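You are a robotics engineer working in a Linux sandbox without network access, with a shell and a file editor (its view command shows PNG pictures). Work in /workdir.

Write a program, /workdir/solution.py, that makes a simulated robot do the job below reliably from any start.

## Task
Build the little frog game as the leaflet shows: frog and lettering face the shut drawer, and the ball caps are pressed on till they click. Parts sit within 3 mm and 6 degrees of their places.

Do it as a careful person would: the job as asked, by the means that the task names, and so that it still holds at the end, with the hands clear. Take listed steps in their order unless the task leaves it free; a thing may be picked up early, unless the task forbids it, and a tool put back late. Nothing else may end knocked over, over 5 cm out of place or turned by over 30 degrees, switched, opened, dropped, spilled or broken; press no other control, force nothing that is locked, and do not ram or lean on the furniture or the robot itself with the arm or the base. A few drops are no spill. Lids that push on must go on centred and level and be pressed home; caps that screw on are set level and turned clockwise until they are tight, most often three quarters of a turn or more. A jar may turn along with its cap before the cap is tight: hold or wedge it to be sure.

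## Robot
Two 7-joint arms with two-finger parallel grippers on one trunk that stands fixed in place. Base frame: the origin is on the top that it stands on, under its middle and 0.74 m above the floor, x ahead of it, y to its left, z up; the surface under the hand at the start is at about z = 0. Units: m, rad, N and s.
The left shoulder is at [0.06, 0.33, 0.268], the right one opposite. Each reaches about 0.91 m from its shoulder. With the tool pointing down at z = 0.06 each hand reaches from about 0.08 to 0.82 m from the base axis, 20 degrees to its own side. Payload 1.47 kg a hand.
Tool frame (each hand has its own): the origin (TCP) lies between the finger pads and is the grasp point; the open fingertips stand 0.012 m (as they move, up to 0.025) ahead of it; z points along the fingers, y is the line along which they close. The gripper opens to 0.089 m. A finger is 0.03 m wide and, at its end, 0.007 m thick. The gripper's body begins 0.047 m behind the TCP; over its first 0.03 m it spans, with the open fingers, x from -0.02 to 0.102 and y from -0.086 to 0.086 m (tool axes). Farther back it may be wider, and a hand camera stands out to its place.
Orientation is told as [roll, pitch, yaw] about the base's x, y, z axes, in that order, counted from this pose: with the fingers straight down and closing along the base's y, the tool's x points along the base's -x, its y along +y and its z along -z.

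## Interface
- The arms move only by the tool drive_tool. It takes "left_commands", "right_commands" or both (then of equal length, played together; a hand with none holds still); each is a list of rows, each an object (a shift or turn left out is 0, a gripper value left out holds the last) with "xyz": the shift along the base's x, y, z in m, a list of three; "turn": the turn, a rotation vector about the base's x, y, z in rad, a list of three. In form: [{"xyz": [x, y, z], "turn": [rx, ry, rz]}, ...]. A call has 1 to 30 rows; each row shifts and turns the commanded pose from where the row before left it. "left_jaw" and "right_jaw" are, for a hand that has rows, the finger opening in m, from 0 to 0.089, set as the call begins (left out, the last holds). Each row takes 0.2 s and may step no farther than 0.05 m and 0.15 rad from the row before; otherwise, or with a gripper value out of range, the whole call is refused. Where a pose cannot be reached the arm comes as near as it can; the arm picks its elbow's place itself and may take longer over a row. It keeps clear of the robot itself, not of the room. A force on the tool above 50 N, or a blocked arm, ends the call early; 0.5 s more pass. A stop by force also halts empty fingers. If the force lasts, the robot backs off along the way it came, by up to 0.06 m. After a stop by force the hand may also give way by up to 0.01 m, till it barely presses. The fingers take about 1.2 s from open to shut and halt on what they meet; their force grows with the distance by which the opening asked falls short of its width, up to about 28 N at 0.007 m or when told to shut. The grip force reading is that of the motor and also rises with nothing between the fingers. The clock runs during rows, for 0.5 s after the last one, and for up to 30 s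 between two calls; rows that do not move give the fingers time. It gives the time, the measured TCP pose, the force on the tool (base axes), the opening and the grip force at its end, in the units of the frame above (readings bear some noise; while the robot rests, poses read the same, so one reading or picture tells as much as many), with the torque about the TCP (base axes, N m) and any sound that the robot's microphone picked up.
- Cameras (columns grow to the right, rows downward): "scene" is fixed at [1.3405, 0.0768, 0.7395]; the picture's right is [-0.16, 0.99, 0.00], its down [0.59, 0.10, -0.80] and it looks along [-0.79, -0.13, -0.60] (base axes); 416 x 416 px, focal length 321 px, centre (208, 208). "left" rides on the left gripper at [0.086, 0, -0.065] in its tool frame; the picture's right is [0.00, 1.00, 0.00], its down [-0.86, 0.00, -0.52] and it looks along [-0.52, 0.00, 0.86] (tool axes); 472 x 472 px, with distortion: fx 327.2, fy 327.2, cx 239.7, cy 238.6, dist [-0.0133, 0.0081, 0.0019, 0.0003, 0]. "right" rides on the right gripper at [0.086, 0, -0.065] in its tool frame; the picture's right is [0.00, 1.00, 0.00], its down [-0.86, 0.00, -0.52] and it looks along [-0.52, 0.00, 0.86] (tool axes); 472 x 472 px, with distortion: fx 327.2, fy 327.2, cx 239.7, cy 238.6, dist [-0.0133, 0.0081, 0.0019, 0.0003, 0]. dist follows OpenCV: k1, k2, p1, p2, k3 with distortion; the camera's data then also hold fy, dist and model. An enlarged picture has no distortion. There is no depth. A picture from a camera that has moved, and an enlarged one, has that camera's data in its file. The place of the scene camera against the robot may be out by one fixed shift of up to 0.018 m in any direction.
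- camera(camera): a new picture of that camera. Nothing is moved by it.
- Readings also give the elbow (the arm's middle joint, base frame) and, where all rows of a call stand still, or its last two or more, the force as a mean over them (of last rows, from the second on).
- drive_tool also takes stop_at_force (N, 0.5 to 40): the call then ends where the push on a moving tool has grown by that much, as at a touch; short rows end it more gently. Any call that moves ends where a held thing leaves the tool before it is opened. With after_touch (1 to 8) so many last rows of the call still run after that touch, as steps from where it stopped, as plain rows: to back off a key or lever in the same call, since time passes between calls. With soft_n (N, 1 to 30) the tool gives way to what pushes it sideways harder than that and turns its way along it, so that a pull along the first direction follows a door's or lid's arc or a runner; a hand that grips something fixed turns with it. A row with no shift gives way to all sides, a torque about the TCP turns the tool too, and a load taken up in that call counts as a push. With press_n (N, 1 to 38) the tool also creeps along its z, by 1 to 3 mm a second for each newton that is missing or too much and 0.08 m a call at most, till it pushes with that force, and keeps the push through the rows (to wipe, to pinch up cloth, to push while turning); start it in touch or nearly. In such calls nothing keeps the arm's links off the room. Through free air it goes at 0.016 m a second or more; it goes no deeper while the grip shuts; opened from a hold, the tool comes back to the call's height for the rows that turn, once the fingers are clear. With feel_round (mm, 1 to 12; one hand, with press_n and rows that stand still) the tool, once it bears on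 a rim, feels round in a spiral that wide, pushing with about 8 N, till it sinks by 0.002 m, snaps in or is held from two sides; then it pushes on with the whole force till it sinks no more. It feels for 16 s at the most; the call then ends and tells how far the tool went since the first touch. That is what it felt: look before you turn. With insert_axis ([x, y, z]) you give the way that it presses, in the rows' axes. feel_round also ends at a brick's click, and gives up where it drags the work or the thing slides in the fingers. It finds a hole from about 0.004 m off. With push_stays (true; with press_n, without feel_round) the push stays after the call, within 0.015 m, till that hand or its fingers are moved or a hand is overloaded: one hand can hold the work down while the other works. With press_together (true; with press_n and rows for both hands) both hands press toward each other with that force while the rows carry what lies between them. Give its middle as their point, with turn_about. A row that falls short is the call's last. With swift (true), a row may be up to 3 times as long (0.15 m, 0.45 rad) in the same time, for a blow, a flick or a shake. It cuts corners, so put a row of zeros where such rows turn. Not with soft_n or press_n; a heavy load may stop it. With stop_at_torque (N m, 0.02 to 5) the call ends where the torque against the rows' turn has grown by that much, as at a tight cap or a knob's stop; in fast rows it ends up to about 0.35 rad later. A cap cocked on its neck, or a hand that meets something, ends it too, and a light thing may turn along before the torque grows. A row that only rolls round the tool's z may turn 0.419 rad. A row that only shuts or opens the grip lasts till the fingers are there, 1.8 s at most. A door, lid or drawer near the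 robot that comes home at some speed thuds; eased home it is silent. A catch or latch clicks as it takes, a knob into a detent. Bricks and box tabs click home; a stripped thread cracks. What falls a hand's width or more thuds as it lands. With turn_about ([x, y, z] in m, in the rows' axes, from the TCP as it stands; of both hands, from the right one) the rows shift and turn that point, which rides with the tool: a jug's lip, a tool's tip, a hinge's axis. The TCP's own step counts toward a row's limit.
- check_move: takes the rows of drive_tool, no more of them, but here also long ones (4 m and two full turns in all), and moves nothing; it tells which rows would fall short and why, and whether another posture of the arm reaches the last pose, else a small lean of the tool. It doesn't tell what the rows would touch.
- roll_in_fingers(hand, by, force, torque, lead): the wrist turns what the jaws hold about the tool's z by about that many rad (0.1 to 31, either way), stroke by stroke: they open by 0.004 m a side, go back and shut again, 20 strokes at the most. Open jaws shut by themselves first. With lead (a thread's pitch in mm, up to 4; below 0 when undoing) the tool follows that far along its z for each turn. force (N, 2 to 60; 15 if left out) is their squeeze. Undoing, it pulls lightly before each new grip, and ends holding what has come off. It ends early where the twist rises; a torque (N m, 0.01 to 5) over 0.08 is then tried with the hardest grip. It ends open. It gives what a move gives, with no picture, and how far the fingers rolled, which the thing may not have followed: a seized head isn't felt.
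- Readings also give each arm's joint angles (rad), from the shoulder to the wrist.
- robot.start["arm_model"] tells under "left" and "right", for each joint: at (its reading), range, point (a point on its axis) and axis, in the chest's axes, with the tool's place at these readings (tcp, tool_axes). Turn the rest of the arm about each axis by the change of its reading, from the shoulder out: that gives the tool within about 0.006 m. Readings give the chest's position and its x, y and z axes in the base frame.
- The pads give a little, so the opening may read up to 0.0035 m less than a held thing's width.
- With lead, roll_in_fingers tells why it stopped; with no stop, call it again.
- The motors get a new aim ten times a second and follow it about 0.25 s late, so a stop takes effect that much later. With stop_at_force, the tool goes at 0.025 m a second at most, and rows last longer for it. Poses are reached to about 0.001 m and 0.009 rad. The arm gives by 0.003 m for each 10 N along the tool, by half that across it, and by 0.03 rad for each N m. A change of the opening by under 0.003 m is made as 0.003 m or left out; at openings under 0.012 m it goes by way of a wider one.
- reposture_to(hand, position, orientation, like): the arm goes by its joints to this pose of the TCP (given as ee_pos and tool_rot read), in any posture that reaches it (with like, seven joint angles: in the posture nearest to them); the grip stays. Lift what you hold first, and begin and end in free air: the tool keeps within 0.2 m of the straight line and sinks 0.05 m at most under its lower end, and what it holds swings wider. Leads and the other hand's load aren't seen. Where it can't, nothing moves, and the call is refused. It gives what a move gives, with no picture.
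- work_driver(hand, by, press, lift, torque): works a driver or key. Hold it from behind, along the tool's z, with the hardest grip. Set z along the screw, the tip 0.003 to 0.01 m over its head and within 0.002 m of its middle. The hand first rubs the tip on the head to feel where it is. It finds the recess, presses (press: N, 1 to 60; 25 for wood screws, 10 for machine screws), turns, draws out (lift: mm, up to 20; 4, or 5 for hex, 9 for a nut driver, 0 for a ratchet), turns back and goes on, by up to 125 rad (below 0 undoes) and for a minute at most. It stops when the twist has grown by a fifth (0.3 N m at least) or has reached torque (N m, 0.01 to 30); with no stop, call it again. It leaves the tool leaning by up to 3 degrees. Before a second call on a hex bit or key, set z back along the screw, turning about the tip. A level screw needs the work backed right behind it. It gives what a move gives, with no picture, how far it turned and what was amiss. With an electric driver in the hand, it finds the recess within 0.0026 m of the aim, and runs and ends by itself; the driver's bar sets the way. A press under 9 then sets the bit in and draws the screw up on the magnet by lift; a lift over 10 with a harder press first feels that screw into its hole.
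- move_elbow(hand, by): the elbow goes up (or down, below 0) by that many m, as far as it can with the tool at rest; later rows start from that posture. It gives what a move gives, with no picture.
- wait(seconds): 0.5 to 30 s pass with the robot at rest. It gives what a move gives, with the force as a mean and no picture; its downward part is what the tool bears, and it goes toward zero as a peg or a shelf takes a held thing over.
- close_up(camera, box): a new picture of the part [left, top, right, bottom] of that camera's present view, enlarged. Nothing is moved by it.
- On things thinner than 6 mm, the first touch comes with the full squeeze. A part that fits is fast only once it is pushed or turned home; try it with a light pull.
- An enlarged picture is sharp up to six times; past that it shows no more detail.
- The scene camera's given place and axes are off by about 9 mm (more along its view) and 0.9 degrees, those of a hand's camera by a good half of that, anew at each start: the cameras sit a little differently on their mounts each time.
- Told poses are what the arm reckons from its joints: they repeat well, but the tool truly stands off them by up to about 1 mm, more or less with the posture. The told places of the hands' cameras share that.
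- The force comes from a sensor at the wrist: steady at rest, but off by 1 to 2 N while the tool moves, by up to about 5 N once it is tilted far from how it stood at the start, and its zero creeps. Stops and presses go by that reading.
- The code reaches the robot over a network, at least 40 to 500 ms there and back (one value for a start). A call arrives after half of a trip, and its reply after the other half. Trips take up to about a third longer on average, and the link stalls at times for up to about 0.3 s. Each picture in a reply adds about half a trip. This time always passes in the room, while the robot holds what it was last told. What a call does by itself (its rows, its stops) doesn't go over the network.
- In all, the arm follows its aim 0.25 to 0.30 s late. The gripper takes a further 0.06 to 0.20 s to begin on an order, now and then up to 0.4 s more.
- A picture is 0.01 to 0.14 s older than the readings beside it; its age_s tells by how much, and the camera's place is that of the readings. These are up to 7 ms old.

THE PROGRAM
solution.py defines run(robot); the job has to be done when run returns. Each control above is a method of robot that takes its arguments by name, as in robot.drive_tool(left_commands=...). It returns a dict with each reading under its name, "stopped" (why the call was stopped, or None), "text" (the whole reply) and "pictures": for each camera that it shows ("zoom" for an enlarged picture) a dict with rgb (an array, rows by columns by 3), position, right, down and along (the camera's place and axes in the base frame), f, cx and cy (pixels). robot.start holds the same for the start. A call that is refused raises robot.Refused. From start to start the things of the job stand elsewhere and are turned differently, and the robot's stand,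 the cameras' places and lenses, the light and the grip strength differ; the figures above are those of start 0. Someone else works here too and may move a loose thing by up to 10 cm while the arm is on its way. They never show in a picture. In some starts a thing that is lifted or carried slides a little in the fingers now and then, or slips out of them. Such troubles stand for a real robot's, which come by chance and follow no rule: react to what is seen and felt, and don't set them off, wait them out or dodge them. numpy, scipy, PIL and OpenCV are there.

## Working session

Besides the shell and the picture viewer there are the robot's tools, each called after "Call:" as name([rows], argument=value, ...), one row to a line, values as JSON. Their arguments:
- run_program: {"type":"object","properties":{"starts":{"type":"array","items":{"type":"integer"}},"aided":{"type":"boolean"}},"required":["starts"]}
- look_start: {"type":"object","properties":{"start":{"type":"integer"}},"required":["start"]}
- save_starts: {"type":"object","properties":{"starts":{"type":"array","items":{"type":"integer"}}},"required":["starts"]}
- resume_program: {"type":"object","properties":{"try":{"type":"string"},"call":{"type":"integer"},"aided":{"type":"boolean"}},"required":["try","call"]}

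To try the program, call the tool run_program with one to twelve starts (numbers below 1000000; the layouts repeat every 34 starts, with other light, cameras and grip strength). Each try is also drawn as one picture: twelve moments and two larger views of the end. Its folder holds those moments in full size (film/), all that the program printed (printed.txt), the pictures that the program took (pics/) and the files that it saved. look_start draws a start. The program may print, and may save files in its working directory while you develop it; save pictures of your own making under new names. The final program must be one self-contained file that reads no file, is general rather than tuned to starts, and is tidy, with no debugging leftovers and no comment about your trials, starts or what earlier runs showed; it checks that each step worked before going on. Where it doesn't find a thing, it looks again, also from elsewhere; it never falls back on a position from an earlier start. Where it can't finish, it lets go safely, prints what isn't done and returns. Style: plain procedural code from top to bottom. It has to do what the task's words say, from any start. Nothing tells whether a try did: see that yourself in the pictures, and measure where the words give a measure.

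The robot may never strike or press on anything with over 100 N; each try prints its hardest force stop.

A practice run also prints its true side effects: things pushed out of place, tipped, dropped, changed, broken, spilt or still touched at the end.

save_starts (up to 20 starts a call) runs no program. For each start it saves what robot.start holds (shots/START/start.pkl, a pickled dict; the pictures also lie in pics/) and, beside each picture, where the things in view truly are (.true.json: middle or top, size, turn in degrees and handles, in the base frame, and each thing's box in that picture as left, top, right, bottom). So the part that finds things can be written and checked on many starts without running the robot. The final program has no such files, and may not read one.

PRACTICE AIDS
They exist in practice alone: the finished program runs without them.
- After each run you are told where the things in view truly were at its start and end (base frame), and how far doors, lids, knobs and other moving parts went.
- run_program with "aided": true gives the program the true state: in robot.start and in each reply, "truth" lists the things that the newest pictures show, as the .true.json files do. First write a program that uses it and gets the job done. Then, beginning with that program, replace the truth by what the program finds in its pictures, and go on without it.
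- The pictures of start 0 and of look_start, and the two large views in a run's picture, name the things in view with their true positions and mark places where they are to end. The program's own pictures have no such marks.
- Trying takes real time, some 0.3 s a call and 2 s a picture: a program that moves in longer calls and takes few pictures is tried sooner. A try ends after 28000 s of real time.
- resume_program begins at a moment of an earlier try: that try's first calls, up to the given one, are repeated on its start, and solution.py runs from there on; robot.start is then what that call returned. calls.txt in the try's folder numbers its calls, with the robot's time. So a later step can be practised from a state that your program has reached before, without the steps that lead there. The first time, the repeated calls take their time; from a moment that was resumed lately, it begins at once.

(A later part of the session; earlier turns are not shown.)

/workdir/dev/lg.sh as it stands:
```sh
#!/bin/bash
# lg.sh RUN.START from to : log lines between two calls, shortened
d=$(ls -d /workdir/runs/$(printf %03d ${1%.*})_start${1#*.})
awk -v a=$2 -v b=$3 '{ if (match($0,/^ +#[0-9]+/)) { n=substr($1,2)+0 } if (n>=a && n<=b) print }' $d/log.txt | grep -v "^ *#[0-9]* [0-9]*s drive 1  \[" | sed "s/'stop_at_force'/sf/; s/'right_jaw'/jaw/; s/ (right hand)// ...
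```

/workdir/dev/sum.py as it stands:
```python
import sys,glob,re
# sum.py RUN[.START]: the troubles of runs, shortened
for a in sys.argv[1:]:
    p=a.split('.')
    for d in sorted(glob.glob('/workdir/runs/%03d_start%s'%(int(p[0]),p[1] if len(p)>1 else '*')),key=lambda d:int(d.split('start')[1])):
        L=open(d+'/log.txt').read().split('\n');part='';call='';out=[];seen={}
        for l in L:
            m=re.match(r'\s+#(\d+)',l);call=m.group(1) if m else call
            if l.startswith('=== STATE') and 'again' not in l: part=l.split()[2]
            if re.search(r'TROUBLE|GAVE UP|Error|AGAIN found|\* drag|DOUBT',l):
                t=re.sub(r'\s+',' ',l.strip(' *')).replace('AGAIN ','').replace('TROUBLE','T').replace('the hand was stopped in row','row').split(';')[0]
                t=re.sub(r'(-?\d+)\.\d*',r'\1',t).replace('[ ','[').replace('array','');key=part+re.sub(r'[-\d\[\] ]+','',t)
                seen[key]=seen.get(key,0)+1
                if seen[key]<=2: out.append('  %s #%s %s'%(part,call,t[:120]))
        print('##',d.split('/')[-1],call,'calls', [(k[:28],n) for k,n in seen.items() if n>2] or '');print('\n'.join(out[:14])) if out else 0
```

Call:
run_program(starts=[512,513,514,515,516,517,518,519,520,521,522,523])

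```text
start 512: the program ran to its end; ended at 776 s after 306 calls; force stops 0; side effects: none; picture: runs/052_start512/film.png
truly, at the start (base frame, m): game case middle [0.388, -0.096, 0.089], turned 50.0 degrees; back board middle [0.138, 0.074, 0.07], turned 135.0 degrees; side board middle [0.173, 0.11, 0.053], turned 135.0 degrees; side board middle [0.209, 0.145, 0.053], turned 135.0 degrees; frog middle [0.569, -0.401, 0.033], turned 25.0 degrees; mill post middle [0.368, 0.163, 0.03], turned 135.0 degrees; bridge middle [0.283, 0.247, 0.033], turned -135.0 degrees; mill post middle [0.332, 0.198, 0.03], turned 135.0 degrees; bridge middle [0.23, 0.301, 0.033], turned -135.0 degrees; mill wheel middle [0.613, 0.016, 0.015], turned 116.0 degrees; score drawer middle [0.689, -0.212, 0.019], turned 122.0 degrees; ball cap middle [0.733, -0.41, 0.013], turned 25.0 degrees; ball cap middle [0.49, -0.259, 0.013], turned 148.0 degrees
truly, at the end (base frame, m): game case middle [0.388, -0.096, 0.089], turned 50.0 degrees; back board middle [0.312, -0.032, 0.124], turned 50.0 degrees; side board middle [0.318, -0.179, 0.107], turned 140.0 degrees; side board middle [0.458, -0.011, 0.107], turned 140.0 degrees; frog middle [0.389, -0.096, 0.091], turned 50.0 degrees; mill post middle [0.421, -0.156, 0.072], turned -130.0 degrees; bridge middle [0.343, -0.146, 0.075], turned -130.0 degrees; mill post middle [0.454, -0.117, 0.072], turned -130.0 degrees; bridge middle [0.43, -0.042, 0.075], turned -130.0 degrees; mill wheel middle [0.437, -0.137, 0.088], turned 50.0 degrees; score drawer middle [0.41, -0.114, 0.027], turned 50.0 degrees; ball cap middle [0.382, 0.053, 0.186], turned -24.0 degrees; ball cap middle [0.241, -0.116, 0.186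], turned 174.0 degrees

start 513: the program ran to its end; ended at 1037 s after 345 calls; force stops 0; side effects: none; picture: runs/052_start513/film.png
truly, at the start (base frame, m): game case middle [0.493, 0.005, 0.089], turned 130.0 degrees; back board middle [0.138, 0.074, 0.07], turned 135.0 degrees; side board middle [0.173, 0.11, 0.053], turned 135.0 degrees; side board middle [0.209, 0.145, 0.053], turned 135.0 degrees; frog middle [0.307, -0.091, 0.033], turned -71.0 degrees; mill post middle [0.368, 0.163, 0.03], turned 135.0 degrees; bridge middle [0.283, 0.247, 0.033], turned -135.0 degrees; mill post middle [0.332, 0.198, 0.03], turned 135.0 degrees; bridge middle [0.23, 0.301, 0.033], turned -135.0 degrees; mill wheel middle [0.604, -0.194, 0.015], turned 32.0 degrees; score drawer middle [0.784, -0.293, 0.019], turned 60.0 degrees; ball cap middle [0.397, -0.187, 0.013], turned -111.0 degrees; ball cap middle [0.664, -0.473, 0.013], turned 129.0 degrees; leaflet middle [0.431, -0.464, 0.133], turned 138.0 degrees
truly, at the end (base frame, m): game case middle [0.492, -0.006, 0.089], turned 54.0 degrees; back board middle [0.413, 0.052, 0.124], turned 54.0 degrees; side board middle [0.428, -0.094, 0.107], turned 144.0 degrees; side board middle [0.556, 0.083, 0.107], turned 144.0 degrees; frog middle [0.493, -0.006, 0.091], turned 54.0 degrees; mill post middle [0.529, -0.065, 0.072], turned -126.0 degrees; bridge middle [0.451, -0.059, 0.075], turned -126.0 degrees; mill post middle [0.559, -0.022, 0.072], turned 54.0 degrees; bridge middle [0.531, 0.051, 0.075], turned -126.0 degrees; mill wheel middle [0.545, -0.043, 0.088], turned 54.0 degrees; score drawer middle [0.515, -0.023, 0.027], turned 54.0 degrees; ball cap middle [0.476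, 0.142, 0.186], turned 143.0 degrees; ball cap middle [0.347, -0.036, 0.186], turned -154.0 degrees

start 514: the program ran to its end; ended at 744 s after 309 calls; force stops 0; side effects: none; picture: runs/052_start514/film.png
truly, at the start (base frame, m): game case middle [0.405, -0.056, 0.089], turned 74.0 degrees; back board middle [0.138, 0.074, 0.07], turned 135.0 degrees; side board middle [0.173, 0.11, 0.053], turned 135.0 degrees; side board middle [0.209, 0.145, 0.053], turned 135.0 degrees; frog middle [0.485, -0.328, 0.033], turned 80.0 degrees; mill post middle [0.368, 0.163, 0.03], turned 135.0 degrees; bridge middle [0.283, 0.247, 0.033], turned -135.0 degrees; mill post middle [0.332, 0.198, 0.03], turned 135.0 degrees; bridge middle [0.23, 0.301, 0.033], turned -135.0 degrees; mill wheel middle [0.576, -0.437, 0.015], turned -79.0 degrees; score drawer middle [0.733, -0.313, 0.019], turned 126.0 degrees; ball cap middle [0.694, -0.059, 0.013], turned -32.0 degrees; ball cap middle [0.6, -0.165, 0.013], turned 99.0 degrees; leaflet middle [0.388, -0.504, 0.133], turned 143.0 degrees
truly, at the end (base frame, m): game case middle [0.405, -0.056, 0.089], turned 74.0 degrees; back board middle [0.31, -0.028, 0.124], turned 74.0 degrees; side board middle [0.376, -0.161, 0.107], turned 164.0 degrees; side board middle [0.435, 0.049, 0.107], turned 164.0 degrees; frog middle [0.407, -0.056, 0.091], turned 74.0 degrees; mill post middle [0.46, -0.098, 0.072], turned -106.0 degrees; bridge middle [0.385, -0.12, 0.075], turned 74.0 degrees; mill post middle [0.474, -0.048, 0.072], turned -106.0 degrees; bridge middle [0.422, 0.01, 0.075], turned 74.0 degrees; mill wheel middle [0.467, -0.072, 0.088], turned 74.0 degrees; score drawer middle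 [0.433, -0.063, 0.027], turned 74.0 degrees; ball cap middle [0.34, 0.078, 0.186], turned -177.0 degrees; ball cap middle [0.279, -0.134, 0.186], turned -69.0 degrees

start 515: the program ran to its end; ended at 1181 s after 417 calls; force stops 0; side effects: none; picture: runs/052_start515/film.png
truly, at the start (base frame, m): game case middle [0.442, -0.063, 0.089], turned 130.0 degrees; back board middle [0.138, 0.074, 0.07], turned 135.0 degrees; side board middle [0.173, 0.11, 0.053], turned 135.0 degrees; side board middle [0.209, 0.145, 0.053], turned 135.0 degrees; frog middle [0.348, -0.223, 0.033], turned 28.0 degrees; mill post middle [0.368, 0.163, 0.03], turned 135.0 degrees; bridge middle [0.283, 0.247, 0.033], turned -135.0 degrees; mill post middle [0.332, 0.198, 0.03], turned 135.0 degrees; bridge middle [0.23, 0.301, 0.033], turned -135.0 degrees; mill wheel middle [0.654, -0.03, 0.015], turned -122.0 degrees; score drawer middle [0.636, -0.275, 0.019], turned -32.0 degrees; ball cap middle [0.716, -0.439, 0.013], turned -31.0 degrees; ball cap middle [0.822, -0.333, 0.013], turned -93.0 degrees; leaflet middle [0.472, -0.532, 0.133], turned 130.0 degrees
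truly, at the end (base frame, m): game case middle [0.41, -0.099, 0.089], turned 142.0 degrees; back board middle [0.35, -0.178, 0.124], turned 142.0 degrees; side board middle [0.497, -0.165, 0.107], turned -128.0 degrees; side board middle [0.324, -0.032, 0.107], turned -128.0 degrees; frog middle [0.41, -0.098, 0.091], turned 142.0 degrees; mill post middle [0.469, -0.064, 0.072], turned 142.0 degrees; bridge middle [0.462, -0.141, 0.075], turned -37.0 degrees; mill post middle [0.428, -0.032, 0.072], turned 143.0 degrees; bridge middle [0.355, -0.059, 0.075], turned 142.0 degrees; mill wheel middle [0.449, -0.048, 0.088], turned 143.0 degrees; score drawer middle [0.426, -0.076, 0.027], turned 142.0 degrees; ball cap middle [0.436, -0.245, 0.186], turned -81.0 degrees; ball cap middle [0.262, -0.111, 0.186], turned -173.0 degrees

start 516: the program ran to its end; ended at 1063 s after 387 calls; force stops 0; side effects: none; picture: runs/052_start516/film.png
truly, at the start (base frame, m): game case middle [0.437, -0.011, 0.089], turned 137.0 degrees; back board middle [0.138, 0.074, 0.07], turned 135.0 degrees; side board middle [0.173, 0.11, 0.053], turned 135.0 degrees; side board middle [0.209, 0.145, 0.053], turned 135.0 degrees; frog middle [0.651, -0.033, 0.033], turned 140.0 degrees; mill post middle [0.368, 0.163, 0.03], turned 135.0 degrees; bridge middle [0.283, 0.247, 0.033], turned -135.0 degrees; mill post middle [0.332, 0.198, 0.03], turned 135.0 degrees; bridge middle [0.23, 0.301, 0.033], turned -135.0 degrees; mill wheel middle [0.304, -0.196, 0.015], turned 74.0 degrees; score drawer middle [0.713, -0.189, 0.019], turned 135.0 degrees; ball cap middle [0.524, -0.364, 0.013], turned 67.0 degrees; ball cap middle [0.483, -0.254, 0.013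], turned -164.0 degrees
truly, at the end (base frame, m): game case middle [0.391, -0.088, 0.089], turned 135.0 degrees; back board middle [0.321, -0.159, 0.124], turned 136.0 degrees; side board middle [0.469, -0.165, 0.107], turned -135.0 degrees; side board middle [0.313, -0.012, 0.107], turned -135.0 degrees; frog middle [0.392, -0.088, 0.091], turned 135.0 degrees; mill post middle [0.454, -0.061, 0.072], turned 135.0 degrees; bridge middle [0.438, -0.137, 0.075], turned 135.0 degrees; mill post middle [0.417, -0.024, 0.072], turned 135.0 degrees; bridge middle [0.341, -0.042, 0.075], turned 135.0 degrees; mill wheel middle [0.436, -0.042, 0.088], turned 136.0 degrees; score drawer middle [0.41, -0.067, 0.027], turned 135.0 degrees; ball cap middle [0.399, -0.237, 0.186], turned -91.0 degrees; ball cap middle [0.242, -0.082, 0.186], turned 165.0 degrees

start 517: the program ran to its end; ended at 1000 s after 371 calls; force stops 0; side effects: none; picture: runs/052_start517/film.png
truly, at the start (base frame, m): game case middle [0.428, -0.102, 0.089], turned 135.0 degrees; back board middle [0.138, 0.074, 0.07], turned 135.0 degrees; side board middle [0.173, 0.11, 0.053], turned 135.0 degrees; side board middle [0.209, 0.145, 0.053], turned 135.0 degrees; frog middle [0.49, 0.091, 0.033], turned 10.0 degrees; mill post middle [0.368, 0.163, 0.03], turned 135.0 degrees; bridge middle [0.283, 0.247, 0.033], turned -135.0 degrees; mill post middle [0.332, 0.198, 0.03], turned 135.0 degrees; bridge middle [0.23, 0.301, 0.033], turned -135.0 degrees; mill wheel middle [0.441, -0.333, 0.015], turned 32.0 degrees; score drawer middle [0.68, -0.219, 0.019], turned 135.0 degrees; ball cap middle [0.559, -0.413, 0.013], turned 81.0 degrees; ball cap middle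 [0.808, -0.377, 0.013], turned -138.0 degrees; leaflet middle [0.372, -0.52, 0.133], turned 128.0 degrees
truly, at the end (base frame, m): game case middle [0.428, -0.102, 0.089], turned 135.0 degrees; back board middle [0.358, -0.172, 0.124], turned 135.0 degrees; side board middle [0.506, -0.179, 0.107], turned -135.0 degrees; side board middle [0.351, -0.025, 0.107], turned -135.0 degrees; frog middle [0.429, -0.102, 0.091], turned 135.0 degrees; mill post middle [0.492, -0.075, 0.072], turned -44.0 degrees; bridge middle [0.475, -0.152, 0.075], turned -45.0 degrees; mill post middle [0.455, -0.038, 0.072], turned 135.0 degrees; bridge middle [0.379, -0.055, 0.075], turned -45.0 degrees; mill wheel middle [0.473, -0.056, 0.088], turned 135.0 degrees; score drawer middle [0.449, -0.082, 0.027], turned 135.0 degrees; ball cap middle [0.436, -0.25, 0.186], turned -90.0 degrees; ball cap middle [0.28, -0.095, 0.186], turned -179.0 degrees

start 518: the program ran to its end; ended at 731 s after 293 calls; force stops 0; side effects: none; picture: runs/052_start518/film.png
truly, at the start (base frame, m): game case middle [0.361, -0.135, 0.089], turned 135.0 degrees; back board middle [0.138, 0.004, 0.07], turned 135.0 degrees; side board middle [0.173, 0.039, 0.053], turned 135.0 degrees; side board middle [0.209, 0.074, 0.053], turned 135.0 degrees; frog middle [0.389, -0.379, 0.033], turned -7.0 degrees; mill post middle [0.368, 0.092, 0.03], turned 135.0 degrees; bridge middle [0.283, 0.177, 0.033], turned -135.0 degrees; mill post middle [0.332, 0.127, 0.03], turned 135.0 degrees; bridge middle [0.23, 0.23, 0.033], turned -135.0 degrees; mill wheel middle [0.827, -0.349, 0.015], turned 40.0 degrees; score drawer middle [0.645, -0.283, 0.019], turned -136.0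 degrees; ball cap middle [0.51, -0.538, 0.013], turned 79.0 degrees; ball cap middle [0.52, -0.458, 0.013], turned 112.0 degrees; leaflet middle [0.346, -0.572, 0.133], turned 136.0 degrees
truly, at the end (base frame, m): game case middle [0.361, -0.135, 0.089], turned 135.0 degrees; back board middle [0.292, -0.205, 0.124], turned 135.0 degrees; side board middle [0.439, -0.212, 0.107], turned -135.0 degrees; side board middle [0.284, -0.058, 0.107], turned -135.0 degrees; frog middle [0.362, -0.135, 0.091], turned 134.0 degrees; mill post middle [0.425, -0.108, 0.072], turned 135.0 degrees; bridge middle [0.408, -0.185, 0.075], turned -45.0 degrees; mill post middle [0.388, -0.072, 0.072], turned 135.0 degrees; bridge middle [0.311, -0.088, 0.075], turned 135.0 degrees; mill wheel middle [0.407, -0.09, 0.088], turned 136.0 degrees; score drawer middle [0.381, -0.114, 0.027], turned 135.0 degrees; ball cap middle [0.212, -0.128, 0.186], turned 165.0 degrees; ball cap middle [0.368, -0.284, 0.186], turned -75.0 degrees

start 519: the program ran to its end; ended at 798 s after 319 calls; force stops 0; side effects: none; picture: runs/052_start519/film.png
truly, at the start (base frame, m): game case middle [0.455, -0.073, 0.089], turned 26.0 degrees; back board middle [0.138, 0.004, 0.07], turned 135.0 degrees; side board middle [0.173, 0.039, 0.053], turned 135.0 degrees; side board middle [0.209, 0.074, 0.053], turned 135.0 degrees; frog middle [0.611, -0.524, 0.033], turned 24.0 degrees; mill post middle [0.368, 0.092, 0.03], turned 135.0 degrees; bridge middle [0.283, 0.177, 0.033], turned -135.0 degrees; mill post middle [0.332, 0.127, 0.03], turned 135.0 degrees; bridge middle [0.23, 0.23, 0.033], turned -135.0 degrees; mill wheel middle [0.534, -0.365, 0.015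], turned 19.0 degrees; score drawer middle [0.78, -0.342, 0.019], turned -59.0 degrees; ball cap middle [0.672, -0.576, 0.013], turned 35.0 degrees; ball cap middle [0.392, -0.281, 0.013], turned 91.0 degrees; leaflet middle [0.365, -0.555, 0.133], turned 124.0 degrees
truly, at the end (base frame, m): game case middle [0.455, -0.073, 0.089], turned 26.0 degrees; back board middle [0.412, 0.016, 0.124], turned 26.0 degrees; side board middle [0.357, -0.121, 0.107], turned 116.0 degrees; side board middle [0.553, -0.025, 0.107], turned 116.0 degrees; frog middle [0.456, -0.075, 0.091], turned 26.0 degrees; mill post middle [0.46, -0.143, 0.072], turned -154.0 degrees; bridge middle [0.393, -0.101, 0.075], turned -154.0 degrees; mill post middle [0.507, -0.119, 0.072], turned -154.0 degrees; bridge middle [0.515, -0.041, 0.075], turned -154.0 degrees; mill wheel middle [0.484, -0.131, 0.088], turned 27.0 degrees; score drawer middle [0.468, -0.099, 0.027], turned 26.0 degrees; ball cap middle [0.51, 0.065, 0.186], turned 145.0 degrees; ball cap middle [0.312, -0.032, 0.186], turned -96.0 degrees

start 520: the program ran to its end; ended at 1146 s after 385 calls; force stops 0; side effects: none; picture: runs/052_start520/film.png
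truly, at the start (base frame, m): game case middle [0.441, -0.046, 0.089], turned -111.0 degrees; back board middle [0.138, 0.074, 0.07], turned 135.0 degrees; side board middle [0.173, 0.11, 0.053], turned 135.0 degrees; side board middle [0.209, 0.145, 0.053], turned 135.0 degrees; frog middle [0.342, -0.234, 0.033], turned -140.0 degrees; mill post middle [0.368, 0.163, 0.03], turned 135.0 degrees; bridge middle [0.283, 0.247, 0.033], turned -135.0 degrees; mill post middle [0.332, 0.198, 0.03], turned 135.0 degrees; bridge middle [0.23, 0.301, 0.033], turned -135.0 degrees; mill wheel middle [0.633, -0.14, 0.015], turned -149.0 degrees; score drawer middle [0.738, -0.361, 0.019], turned 136.0 degrees; ball cap middle [0.581, -0.293, 0.013], turned 6.0 degrees; ball cap middle [0.527, -0.235, 0.013], turned -101.0 degrees
truly, at the end (base frame, m): game case middle [0.462, -0.127, 0.089], turned 162.0 degrees; back board middle [0.431, -0.221, 0.124], turned 162.0 degrees; side board middle [0.566, -0.16, 0.107], turned -108.0 degrees; side board middle [0.359, -0.092, 0.107], turned -108.0 degrees; frog middle [0.463, -0.125, 0.091], turned 162.0 degrees; mill post middle [0.507, -0.073, 0.072], turned -18.0 degrees; bridge middle [0.526, -0.15, 0.075], turned -18.0 degrees; mill post middle [0.457, -0.057, 0.072], turned 162.0 degrees; bridge middle [0.396, -0.107, 0.075], turned -18.0 degrees; mill wheel middle [0.482, -0.065, 0.088], turned -18.0 degrees; score drawer middle [0.47, -0.099, 0.027], turned 162.0 degrees; ball cap middle [0.535, -0.256, 0.186], turned -74.0 degrees; ball cap middle [0.326, -0.187, 0.186], turned 174.0 degrees

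start 521: the program ran to its end; ended at 782 s after 287 calls; force stops 0; side effects: none; picture: runs/052_start521/film.png
truly, at the start (base frame, m): game case middle [0.506, -0.077, 0.089], turned 92.0 degrees; back board middle [0.138, 0.074, 0.07], turned 135.0 degrees; side board middle [0.173, 0.11, 0.053], turned 135.0 degrees; side board middle [0.209, 0.145, 0.053], turned 135.0 degrees; frog middle [0.242, -0.149, 0.033], turned -101.0 degrees; mill post middle [0.368, 0.163, 0.03], turned 135.0 degrees; bridge middle [0.283, 0.247, 0.033], turned -135.0 degrees; mill post middle [0.332, 0.198, 0.03], turned 135.0 degrees; bridge middle [0.23, 0.301, 0.033], turned -135.0 degrees; mill wheel middle [0.608, -0.448, 0.015], turned -85.0 degrees; score drawer middle [0.724, -0.287, 0.019], turned 51.0 degrees; ball cap middle [0.472, -0.411, 0.013], turned -117.0 degrees; ball cap middle [0.54, -0.336, 0.013], turned -135.0 degrees; leaflet middle [0.399, -0.539, 0.133], turned 135.0 degrees
truly, at the end (base frame, m): game case middle [0.41, -0.099, 0.089], turned 102.0 degrees; back board middle [0.313, -0.119, 0.124], turned 102.0 degrees; side board middle [0.433, -0.206, 0.107], turned -168.0 degrees; side board middle [0.388, 0.008, 0.107], turned -168.0 degrees; frog middle [0.412, -0.098, 0.091], turned 102.0 degrees; mill post middle [0.478, -0.111, 0.072], turned 102.0 degrees; bridge middle [0.422, -0.166, 0.075], turned -78.0 degrees; mill post middle [0.468, -0.06, 0.072], turned -78.0 degrees; bridge middle [0.395, -0.033, 0.075], turned -78.0 degrees; mill wheel middle [0.473, -0.085, 0.088], turned 101.0 degrees; score drawer middle [0.438, -0.092, 0.027], turned 102.0 degrees; ball cap middle [0.335, -0.227, 0.186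], turned -62.0 degrees; ball cap middle [0.29, -0.012, 0.186], turned 146.0 degrees

start 522: the program ran to its end; ended at 894 s after 346 calls; force stops 0; side effects: none; picture: runs/052_start522/film.png
truly, at the start (base frame, m): game case middle [0.329, -0.09, 0.089], turned -47.0 degrees; back board middle [0.138, 0.074, 0.07], turned 135.0 degrees; side board middle [0.173, 0.11, 0.053], turned 135.0 degrees; side board middle [0.209, 0.145, 0.053], turned 135.0 degrees; frog middle [0.513, -0.188, 0.033], turned -86.0 degrees; mill post middle [0.368, 0.163, 0.03], turned 135.0 degrees; bridge middle [0.283, 0.247, 0.033], turned -135.0 degrees; mill post middle [0.332, 0.198, 0.03], turned 135.0 degrees; bridge middle [0.23, 0.301, 0.033], turned -135.0 degrees; mill wheel middle [0.591, -0.428, 0.015], turned -11.0 degrees; score drawer middle [0.738, -0.311, 0.019], turned 120.0 degrees; ball cap middle [0.415, -0.325, 0.013], turned 121.0 degrees; ball cap middle [0.44, -0.257, 0.013], turned -44.0 degrees; leaflet middle [0.409, -0.519, 0.133], turned 139.0 degrees
truly, at the end (base frame, m): game case middle [0.476, 0.012, 0.089], turned -43.0 degrees; back board middle [0.544, 0.085, 0.124], turned -43.0 degrees; side board middle [0.396, 0.086, 0.107], turned 47.0 degrees; side board middle [0.555, -0.063, 0.107], turned 47.0 degrees; frog middle [0.475, 0.011, 0.091], turned -43.0 degrees; mill post middle [0.412, -0.017, 0.072], turned 137.0 degrees; bridge middle [0.427, 0.06, 0.075], turned 137.0 degrees; mill post middle [0.45, -0.053, 0.072], turned 136.0 degrees; bridge middle [0.527, -0.033, 0.075], turned 136.0 degrees; mill wheel middle [0.432, -0.035, 0.088], turned 137.0 degrees; score drawer middle [0.456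, -0.009, 0.027], turned -43.0 degrees; ball cap middle [0.464, 0.16, 0.186], turned 152.0 degrees; ball cap middle [0.624, 0.009, 0.186], turned -71.0 degrees

start 523: the program ran to its end; ended at 760 s after 264 calls; force stops 0; side effects: rana bridge1 on the floor; picture: runs/052_start523/film.png
truly, at the start (base frame, m): game case middle [0.443, -0.154, 0.089], turned 37.0 degrees; back board middle [0.138, 0.004, 0.07], turned 135.0 degrees; side board middle [0.173, 0.039, 0.053], turned 135.0 degrees; side board middle [0.209, 0.074, 0.053], turned 135.0 degrees; frog middle [0.506, -0.416, 0.033], turned 46.0 degrees; mill post middle [0.368, 0.092, 0.03], turned 135.0 degrees; bridge middle [0.283, 0.177, 0.033], turned -135.0 degrees; mill post middle [0.332, 0.127, 0.03], turned 135.0 degrees; bridge middle [0.23, 0.23, 0.033], turned -135.0 degrees; mill wheel middle [0.726, -0.542, 0.015], turned -146.0 degrees; score drawer middle [0.686, -0.272, 0.019], turned 135.0 degrees; ball cap middle [0.762, -0.434, 0.013], turned 96.0 degrees; ball cap middle [0.634, -0.501, 0.013], turned 52.0 degrees; leaflet middle [0.321, -0.552, 0.133], turned 129.0 degrees
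truly, at the end (base frame, m): game case middle [0.443, -0.154, 0.089], turned 37.0 degrees; back board middle [0.138, 0.004, 0.07], turned 135.0 degrees; side board middle [0.173, 0.039, 0.053], turned 135.0 degrees; side board middle [0.209, 0.074, 0.053], turned 135.0 degrees; frog middle [0.444, -0.155, 0.091], turned 37.0 degrees; mill post middle [0.368, 0.092, 0.03], turned 135.0 degrees; bridge middle [0.388, -0.193, 0.075], turned -143.0 degrees; mill post middle [0.332, 0.127, 0.03], turned 135.0 degrees; bridge middle [0.34, 0.329, -0.734], turned -89.0 degrees; mill wheel middle [0.726, -0.542, 0.015], turned -146.0 degrees; score drawer middle [0.46, -0.177, 0.027], turned 37.0 degrees; ball cap middle [0.762, -0.434, 0.013], turned 96.0 degrees; ball cap middle [0.634, -0.501, 0.013], turned 52.0 degrees
gave up bridge 2
```

```bash
cd /workdir; python dev/sum.py 52 | cut -c1-170 | head -60; grep -n "STATE bridge2" runs/052_start523/log.txt; awk '/STATE bridge2/{f=1} f{print; n++} n>26{exit}' runs/052_start523/log.txt | cut -c1-190
```

```text
## 052_start512 306 calls 
## 052_start513 345 calls 
  cap1 #300 found cap 1 [740 -548 11 -30 -88 -44 ] moved [67 -60]
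## 052_start514 309 calls 
## 052_start515 417 calls 
  post2 #188 T row 10 (right hand): the held thing left the tool
  post2 #200 found post 2 [417 70 10 -6 -18 138] moved [-8 80]
  cap2 #383 DOUBT drawer
  drawer #406 DOUBT drawer
## 052_start516 387 calls 
  wheel #205 found wheel [355 -280 13 -0 0 -0] moved [-74 50]
## 052_start517 371 calls 
  post1 #140 T row 5 (right hand): the held thing left the tool
  post1 #152 found post 1 [418 126 5 -125 -12 -125] moved [1 27 ]
  back #230 T row 1 (right hand): the force on the tool changed by as much as was asked
## 052_start518 293 calls 
  drawer #35 T the drawer slipped from the fingers
  drawer #42 found drawer [590 -223 0 -0 -0 -136] moved [0 -0]
## 052_start519 319 calls 
  drawer #33 T row 4 (right hand): the held thing left the tool
  drawer #45 found wheel [558 -501 14 -0 0 59] moved [49 -31]
  drawer #54 T the drawer slipped from the fingers
  drawer #59 found drawer [708 -384 0 -0 0 -58] moved [-0 -2 ]
  cap1 #258 T row 12 (right hand): the held thing left the tool
  cap1 #271 found cap 1 [441 -304 12 -3 -90 -9 ] moved [59 -29]
## 052_start520 385 calls 
## 052_start521 287 calls 
  drawer #37 found case [411 -99 0 0 0 101] moved [-95 -22]
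## 052_start522 346 calls 
  drawer #66 found cap 2 [484 -310 12 100 -46 100] moved [58 -65]
## 052_start523 264 calls [('bridge2Tthebridgewasnotfound', 3)]
  bridge2 #120 T row 15 (right hand): the held thing left the tool
  bridge2 #167 T the bridge 2 was not found again
  bridge2 #215 T the bridge 2 was not found again
  bridge2 #263 GAVE UP bridge 2 the bridge 2 was not found again []
153:=== STATE bridge2 call 110
=== STATE bridge2 call 110
  * grasp bridge 2 -0.0 [   0.     0.    55.9   -0.  -180.    -0. ] 26 None
   #111 348s drive 17 {'right_jaw': 0.026} [231.2 229.8 240.5] F [0.3 0.5 0.3] w 25.6 j [0.5 0.6]   
   #112 349s move_ 0 {'hand': 'right', 'by': 0.3} [231.1 229.7 240.3] F [ 0.   0.3 -0.1] w 25.6 j [0.5 0.6]   
   #113 354s drive 3 {'stop_at_force': 10, 'right_jaw': 0.026} [229.3 230.5 141.7] F [-0.1 -0.2  0.3] w 25.6 j [0.5 0.7]   
   #114 356s move_ 0 {'hand': 'right', 'by': 0.3} [229.5 230.4 142. ] F [-0.3  0.2 -0.1] w 25.6 j [0.2 0.6]   
   #115 view 34 right
  * refit peg rack right 0.95 126 [-0.1  0.1 -0.2  0.   0.   0. ]
  * confirm bridge 2 0.95 [-0.2  0.  -0.   0.  -0.  -0.1]
   #116 360s drive 3 {'stop_at_force': 5} [229.5 229.8  71. ] F [-0.2  0.1  0.3] w 25.6 j [0.2 0.6]   
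   #117 362s drive 2 {'right_jaw': 0.0} [229.5 229.8  71.3] F [-0.6  0.2  0.6] w 12.2 j [0.2 0.6]   
   #118 364s drive 1  [229.5 229.8  71.3] F [-0.7  0.6  0.2] w 12.2 j [0.2 0.6]   
   #119 366s drive 1 {'stop_at_force': 15} [229.6 229.5  96.7] F [-0.1  0.3 -0.2] w 12.2 j [0.2 0.6]   
   #120 370s drive 17  [474.8 -38.8 280.2] F [ 0.2  0.6 -0.2] w 0.0 j [ 0.  -0.1] stopped in row 15 (right hand): the held thing left the tool; the commanded pose is now the mea  HEARD thud
  * TROUBLE the hand was stopped in row 15 (right hand): the held thing left the tool; the commanded pose is now the measured one
   #121 372s drive 2 {'right_jaw': 0.0} [474.8 -38.8 280.2] F [-0.2  0.3 -0.1] w 0.0 j [ 0.  -0.1]   HEARD thud, thud, thud, thud
   #122 373s drive 1  [474.8 -38.8 280.2] F [ 0.1  0.4 -0.3] w 0.0 j [ 0.  -0.1]   
  * AGAIN bridge 2
=== STATE again122 call 122
   #123 376s drive 9 {'right_jaw': 0.089} [556.3 -76.9 309.5] F [-0.3  0.3  0.1] w 88.3 j [-0.1  0.9]   
   #124 view 35 right
   #125 view 36 scene
   #126 381s drive 10 {'right_jaw': 0.089} [ 674.6 -114.4  311.1] F [-0.6  0.2  0.6] w 88.3 j [-0.3  1.9]   
   #127 view 37 right
   #128 384s drive 21 {'right_jaw': 0.089} [675.8 -95.5 309.5] F [-0.1  0.4  0.2] w 88.3 j [-0.1  1.5]   
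   #129 385s drive 12 {'stop_at_force': 10, 'right_jaw': 0.089} [676.1 -94.6 309.4] F [0.2 0.2 0.2] w 88.3 j [-0.1  1.5]   
   #130 387s drive 16 {'right_jaw': 0.089} [670.3 -73.6 308.4] F [0.1 0.1 0.3] w 88.3 j [-0.   0.9]   
```

View /workdir/runs/052_start523/film.png

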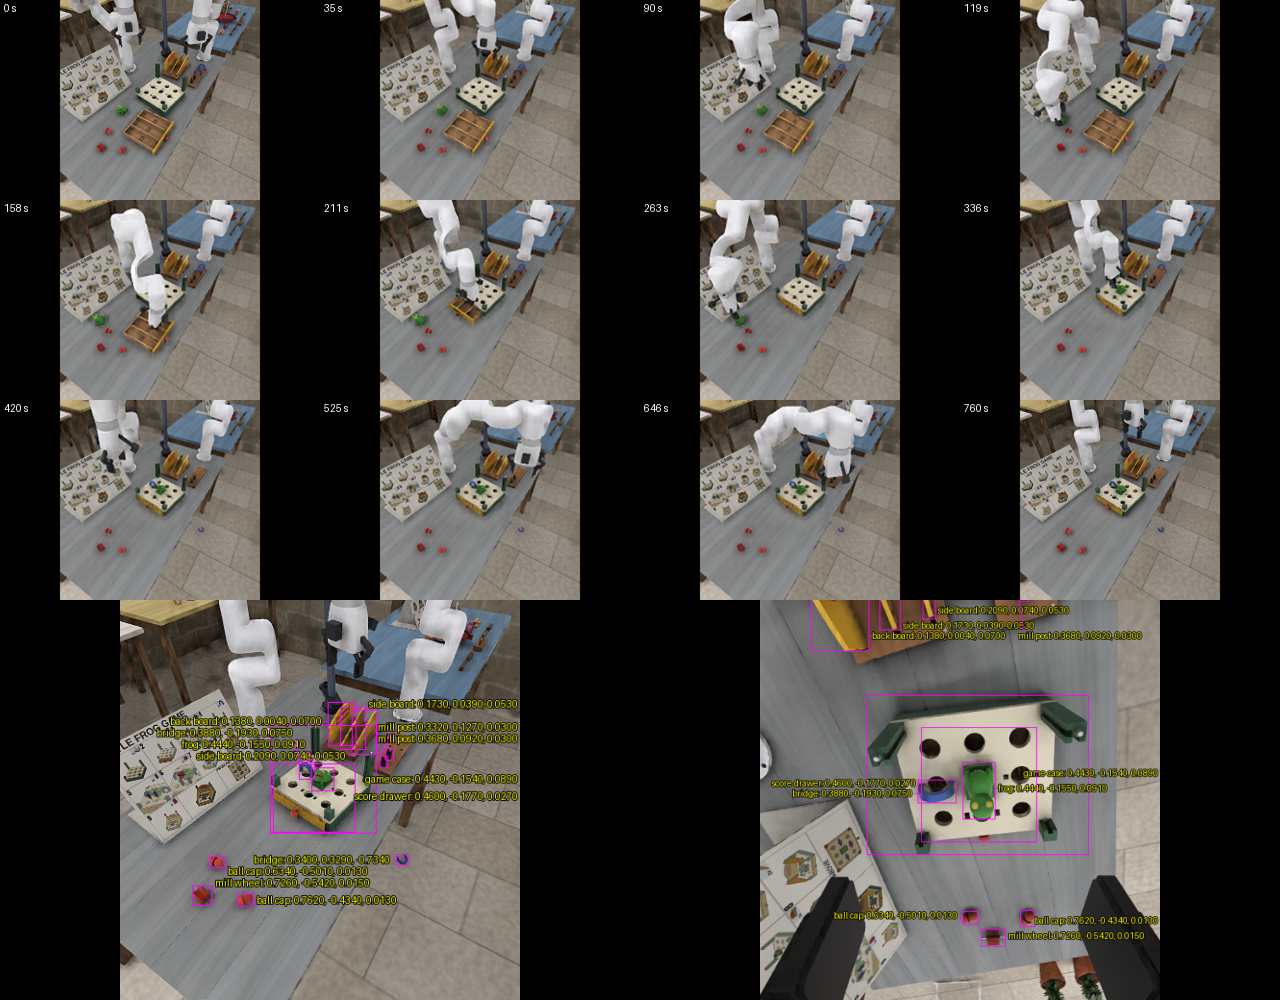

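```bash
cd /workdir; sed -n 140,313p src/50_motion.py
```

```text
        before = ARM['width']
        stay(1)
        if abs(ARM['width'] - before) < 0.3:
            break


def raised(pose, height):
    """The pose lifted till all of the hand is at that height, and drawn in as far as the arm's reach asks."""
    pose = shift(z=max(0, height - lowest(pose, *moving_boxes()))) @ pose
    inward = unit((ARM['shoulder'] - pose[:3, 3]) * [1, 1, 0])
    options = [shift(*inward * step) @ pose for step in (0, 15, 30, 50, 75, 100, 140, 180, -30, -60, -100)]
    return options[np.argmax(postures(options)[1] > -0.06)]


def route(stations):
    """For each leg between the stations, the poses along which the joints turn evenly, and the joints' places."""
    joints = postures(stations)[0]
    roll = ARM['reading']['right_joint angles'][6]
    ends = np.where(np.arange(len(joints)) < len(joints) / 2, roll, joints[-1, 6])
    joints[:, 6] += 2 * PI * np.round((ends - joints[:, 6]) / (2 * PI))
    legs = []
    for start, goal, first, last in zip(stations, stations[1:], joints, joints[1:]):
        count = int(max(abs(last - first).max() / 0.06, norm(goal[:3, 3] - start[:3, 3]) / 20)) + 1
        poses, _, chains = forward(np.linspace(first, last, count + 1)[1:])
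        line = np.linspace(start[:3, 3], goal[:3, 3], count + 1)[1:]
        straight = slice(0 if norm(goal[:2, 3] - start[:2, 3]) < 190 else 2, 3)
        poses[:, straight, 3] = line[:, straight]
        poses[-1] = goal
        legs.append((list(poses), list(chains)))
    return legs


def thinned(poses):
    """As few of the poses as rows of full length need."""
    kept = [ARM['tool']]
    for pose, following in zip(poses, poses[1:]):
        if norm(following[:3, 3] - kept[-1][:3, 3]) > 44 or norm(turn_between(kept[-1], following)) > 0.137:
            kept.append(pose)
    return kept[1:] + poses[-1:]


def lowered(poses, points, boxes):
    """The poses of a route, let down as far as there is room, so that a part that slips doesn't fall far."""
    needs = []
    for pose in poses[:-1]:
        options = [shift(z=-depth) @ pose for depth in np.arange(0, max(1, lowest(pose, *boxes) - 40), 20)]
        clear = itertools.takewhile(lambda each: each[1] > -0.06 and gap_at(points, each[0], each[2], boxes, 30) > 27,
                                    zip(options, *postures(options)[1:]))
        needs.append(min((option[2, 3] for option, _, _ in clear), default=pose[2, 3]))
    needs = ndimage.grey_dilation(needs + [poses[-1][2, 3]], structure=np.minimum(0, 50 - 25 * abs(np.arange(-8, 9))), mode='nearest')
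    return [shift(z=min(0, need - pose[2, 3])) @ pose for need, pose in zip(needs, poses)]


def free_route(goal):
    """A way to the goal that keeps clear of everything: the poses up and over, and those down."""
    points, boxes, start = obstacles(), moving_boxes(), ARM['tool']
    near = norm(goal[:2, 3] - start[:2, 3]) < 30 and norm(turn_between(start, goal)) < 0.35
    best = -np.inf, None, None
    for pull, height in [(0, 0)] * int(near) + list(itertools.product((0, 0.5, 0.9), (CRUISE, CRUISE + 50, CRUISE + 100))):
        first, last = raised(start, height), raised(goal, height)
        detour = [raised(shift(*pull * (WORKPLACE - pose[:2, 3])) @ pose, height) for pose in (first, last) if pull]
        legs = route([start, first, *detour, last, goal])
        poses, chains = (sum((leg[k] for leg in legs), []) for k in (0, 1))
        gaps = np.array([gap_at(points, pose, chain, boxes, 30) for pose, chain in zip(poses, chains)])
        ends = np.minimum(*(norm(np.array(poses)[:, :3, 3] - end[:3, 3], axis=1) for end in (start, goal)))
        margin = (gaps - np.clip(ends / 12 - 1, 0.5, 18)).min()
        if margin > best[0] + 2 * bool(pull) and (not pull or postures(detour)[1].min() > -0.06):
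            best = margin, poses, len(legs[-1][0])
        if best[0] >= 0:
            break
    margin, poses, down = best
    if margin < -15:
        raise Failed('there is no free way for the hand')
    if ARM['held'] and extent(held_body())[1] < 60:
        poses = lowered(poses, points, boxes)
    return poses[:-down], poses[-down:]


def travel(goal, jaw=None):
    """Takes the tool through free air to the goal: up, over, and gently down."""
    if ARM['reading']['time_s'] > ARM['deadline']:
        raise GivenUp('a step was tried again and again without success')
    options = {} if jaw is None else dict(right_jaw=jaw / 1000)
    for _ in range(3):
        over, down = free_route(goal)
        stopped = None if all(at(pose) for pose in over) else drive(thinned(over), **options)
        if not stopped and not at(goal):
            straighten()
            stopped = drive(thinned(down), stop_at_force=10, **options)
        if stopped and 'blocked' not in stopped:
            raise Failed(f'the hand was {stopped}')
        straighten()
        if at(goal):
            if jaw is not None and abs(ARM['width'] - jaw) > 2:
                set_jaw(jaw)
            return
    raise Failed('the hand did not arrive')


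def at(pose):
    return norm(pose[:3, 3] - ARM['tool'][:3, 3]) < 3 and norm(turn_between(pose, ARM['tool'])) < 0.03


def reposture(side, joints):
    pose = forward([joints], side)[0][0]
    angles = Rotation.from_matrix((pose @ DOWN)[:3, :3]).as_euler('xyz')
    note(ARM['robot'].reposture_to(hand=side, position=(pose[:3, 3] / 1000).tolist(), orientation=angles.tolist(), like=list(joints)))


def straighten():
    """The elbow wanders off to a side as the arm follows rows; this brings it back."""
    joints, room, chain = (each[0] for each in postures([ARM['tool']]))
    if norm(1000 * np.array(ARM['reading']['right_elbow']) - chain[3]) > 30:
        note(ARM['robot'].move_elbow(hand='right', by=0.3))
    if abs(ARM['reading']['right_joint angles'][2]) > 0.7 and room > 0:
        poses, _, chains = forward(np.linspace(ARM['reading']['right_joint angles'], joints, 8))
        points, boxes = obstacles(), moving_boxes()
        if min(min(gap_at(points, pose, links, boxes, 70), lowest(pose, *boxes)) for pose, links in zip(poses, chains)) > 60:
            with contextlib.suppress(ARM['robot'].Refused):
                reposture('right', joints.tolist())


def park_left_arm():
    for swing in (-0.9, -1.6, -2.3):
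        reposture('left', [swing, 0.35, 0, 0.9, 0, 1.5, -1])


def held_body():
    return body_of(WORLD[ARM['held']]['kind'], ARM['tool'] @ ARM['hold'])


def look(camera='right', middle=None, radius=None):
    """A new view, enlarged round a ball if one is given."""
    lens = ARM['start']['pictures'][camera]
    size = len(lens['rgb'])
    centre, half = np.full(2, size / 2), size / 2
    if middle is not None:
        eye = ARM['tool'] @ ARM['lens'] if camera == 'right' else told_eye(lens)
        spot = carry(inv(eye @ MOUNT[camera]), middle)
        depth = max(spot[2], 1)
        half = np.clip(lens['f'] * radius * norm(spot) / depth ** 2, size / 12, size / 2)
        centre = np.clip([lens['cx'], lens['cy']] + lens['f'] * spot[:2] / depth, half, size - half)
    left, top, side = int(centre[0] - half), int(centre[1] - half), int(2 * half)
    reply = ARM['robot'].close_up(camera=camera, box=[left, top, left + side, top + side])
    picture = reply['pictures']['zoom']
    ARM['heard'] += reply.get('heard') or ''
    if camera == 'right':
        ARM['tool'] = told_eye(picture) @ inv(ARM['lens'])
        ARM['sightings'].append((ARM['tool'][:3, :3], 1000 * np.subtract(picture['position'], ARM['reading']['right_ee_pos'])))
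    screens = [hand_body(ARM['tool'], ARM['width'])]
    if camera == 'scene':
        screens.append(arm_body(forward([ARM['reading']['right_joint angles']])[2][0], ARM['tool']))
    return view_of(picture, camera, screens + ([held_body()] if ARM['held'] else []))


def place_lens():
    """From the pictures so far: where the hand's camera is told to sit on the tool, and the steady level offset of the readings."""
    axes, gaps = zip(*ARM['sightings'])
    slopes = np.vstack([np.c_[turn, X_AXIS, Y_AXIS] for turn in axes])
    values = np.linalg.lstsq(slopes, np.concatenate(gaps), rcond=None)[0]
    ARM.update(lens=frame(ARM['lens'][:3, :3], values[:3]), offset=np.r_[values[3:], 0])
    note(ARM['reading'])


def begin(robot):
    ARM.update(robot=robot, start=robot.start, held=None, hold=None, heard='', used=[], sightings=[], deadline=np.inf)
    poses, _, points = forward([robot.start['arm_model']['right']['at']])
    ARM.update(shoulder=points[0, 0], lens=inv(poses[0]) @ told_eye(robot.start['pictures']['right']), offset=np.zeros(3))
    note(robot.start)
    WORLD.clear()
    WORLD['robot'] = body_of('robot', np.eye(4))
    for camera in MOUNT:
        MOUNT[camera] = np.eye(4)
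        GREY[camera] = table_grey(robot.start['pictures'][camera])
```

```bash
cd /workdir; dev/lg.sh 52.515 376 417 "move_ \|view\|drive" | cut -c1-150 | head -50; echo; dev/lg.sh 52.517 218 240 "move_ " | cut -c1-170 | head -50
```

```text
 * refit case right 0.62 518 [0.6 -0.2 -0.1 -0.1 -0.1 0. ]
 * seat drawer 4 0.66 124 [-0. 4.6 0. 0. -0. -0. ]
 * DOUBT drawer
 * refit case right 0.58 484 [0. 0.2 -0. -0. -0.1 0. ]
 * seat drawer 4 0.67 112 [-0.7 6.3 4. 1.7 -0.7 -0.3]
 * seat frog 4 0.74 722 [0.3 -0.5 0. -0.2 -0.3 -0.3]
 * seat bridge 1 4 0.6 450 [-0.3 0.9 0.1 0.1 -0. 0.1]
 * seat bridge 2 4 0.68 461 [-1. -0.7 -0.2 -0. 0. -0.1]
 * seat post 1 4 0.8 324 [0.3 0.5 -0.3 -0. 0. -0.4]
 * seat post 2 4 0.7 238 [0. -0.3 -0.4 -0.1 -0.1 -0. ]
 * seat wheel 4 0.83 413 [-0.2 0.2 -0.2 -0.3 0.2 -0.7]
 * seat back 4 0.75 475 [-0.3 -0.3 -0.2 -0.1 0. -0.1]
 * seat side 1 4 0.83 322 [-1.6 -0.5 0.3 -0.3 0.1 -0.2]
 * seat side 2 4 0.83 299 [-0.8 -0.5 0.1 -0.1 0.1 -0.1]
 * seat cap 1 4 0.95 291 [0.2 -0.4 -0.3 0. 0.1 0. ]
 * seat cap 2 4 0.99 330 [0.1 -0. -0.3 -0. -0.1 -0. ]
=== STATE drawer call 391
 * grasp drawer 0.11 [0. -33. 36. 127.3 -127.3 0. ] 36 None
 * refit case right 0.51 127 [-0.2 0.4 -0.2 0. -0. -0. ]
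 * confirm drawer 0.59 [0.9 -5.4 -0.6 0.4 0.1 0.5]
 * shut [-0.1 10.1 0.1 -0. -0.3 -0.3]
 * refit case right 0.53 125 [-0.4 0.1 -0.2 0.1 -0. 0.1]
 * seat drawer 1 0.95 108 [1. -0.7 -0.7 0.4 0. 0. ]
 * refit case right 0.64 519 [0.5 -0.5 0. -0.1 -0.1 -0.1]
 * seat drawer 4 0.67 125 [-0.1 4.7 0. -0. -0. -0. ]
 * DOUBT drawer
 * refit case right 0.56 492 [0. 0. 0.1 -0.1 -0.1 0. ]
 * seat drawer 4 0.59 200 [-0. 1.3 0.1 -0. 0. -0.1]
 * seat frog 4 0.75 724 [0.1 0.1 0. -0. -0.2 0.2]
 * seat bridge 1 4 0.59 445 [0.2 -0.5 -0.4 0.1 0.1 -0. ]
 * seat bridge 2 4 0.63 463 [0.1 0.3 -0.3 -0. -0. -0.2]
 * seat post 1 4 0.84 322 [-0.1 0.2 -0.3 -0.1 -0. -0.6]
 * seat post 2 4 0.71 228 [-0.2 0.1 -0.3 -0.1 -0. -0.1]
 * seat wheel 4 0.83 409 [-0.2 -0. -0.2 -0.3 0.1 -0.3]
 * seat back 4 0.77 480 [-0.1 0.7 -0.2 0.2 0. 0.1]
 * seat side 1 4 0.82 326 [-0.4 -0.1 0.2 -0.1 0. -0. ]
 * seat side 2 4 0.83 299 [-0.2 0.1 0. -0.1 -0. -0. ]
 * seat cap 1 4 0.96 290 [-0.2 -0. -0.2 0. 0.1 0. ]
 * seat cap 2 4 0.98 329 [0.2 0.4 -0. -0. -0.1 -0. ]
The game is built.
=== END

 #218 612s drive 4 {sf: 15} [496.6 -33. 145.1] F [-0.4 -0.1 -0.4] w 37.1 j [0.1 -1.7] 
 #219 view 56 right
 * refit case right 0.94 228 [-0.3 0.3 -0.2 0. 0.1 -0. ]
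 * seat wheel 1 0.79 93 [-0.3 0.4 -0.2 -0.1 -0.1 -0.2]
=== STATE back call 219
 * grasp back -0.0 [0. 0. 116.7 -0. -180. -0. ] 20 None
 #220 621s drive 30 {jaw: 0.02} [193.3 87.6 240.5] F [-0.1 -0.4 0.1] w 19.9 j [0.1 1.6] 
 #221 623s drive 5 {jaw: 0.02} [138. 74.5 238.9] F [-0.4 -0.2 -0.1] w 19.9 j [0.1 2.1] 
 #222 626s drive 2 {sf: 10, jaw: 0.02} [138.5 73.8 190.5] F [-0.1 -0.1 0.4] w 19.9 j [0.1 2.1] 
 #223 view 57 right
 * refit board rack right 0.98 247 [0.2 0.2 0.2 -0. 0.1 0.2]
 * confirm back 0.95 [-0.1 0. 0. 0. 0. -0. ]
 #224 630s drive 3 {sf: 5} [138.5 73.3 120.8] F [-0.3 0. 0.1] w 19.9 j [0.2 2.2] 
 #225 631s drive 2 {jaw: 0.0} [138.6 73.9 121.2] F [0.2 0.3 0.3] w 5.9 j [0.2 2.2] 
 #227 634s drive 1 {sf: 15} [138.6 74. 146.6] F [-0.3 -0.1 1. ] w 5.9 j [0.2 2.1] 
 #228 638s drive 13 [358. -172.4 331. ] F [-0.4 0.1 -1.3] w 5.9 j [-0.4 1.4] 
 #230 641s drive 1 {sf: 10} [357.7 -171.3 304.5] F [-1.5 0.8 0.3] w 5.9 j [-0.1 1.3] stopped in row 1: FORCE
 * TROUBLE the hand was stopped in row 1: FORCE
 #231 643s drive 2 {jaw: 0.0} [357.7 -171.4 304.6] F [-1.8 1. 0. ] w 5.9 j [-0.1 1.3] 
 #233 647s drive 11 [428.7 -102.6 332.1] F [-0.3 -0.3 -0.8] w 5.9 j [0.1 2.5] 
 #234 649s drive 2 {sf: 10} [428.5 -102.3 287. ] F [0. 0.2 -0.6] w 5.9 j [0.1 2.5] 
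 #235 view 58 right
 #236 view 59 scene
 * hold 2 0.96 [0.1 0.2 25.4 -0.9 2.4 -0.1]
 #237 653s drive 10 [138.2 73.1 366.9] F [-0.3 -0.3 -0.6] w 5.9 j [0.4 2.1] 
 #239 663s drive 5 {sf: 10} [138.7 73.1 176.6] F [-0.5 0.2 -0.9] w 5.9 j [0.5 2.1] 
 #240 view 60 right
 * refit board rack right 0.96 160 [0.3 0. -0. -0. 0.1 0.1]
```

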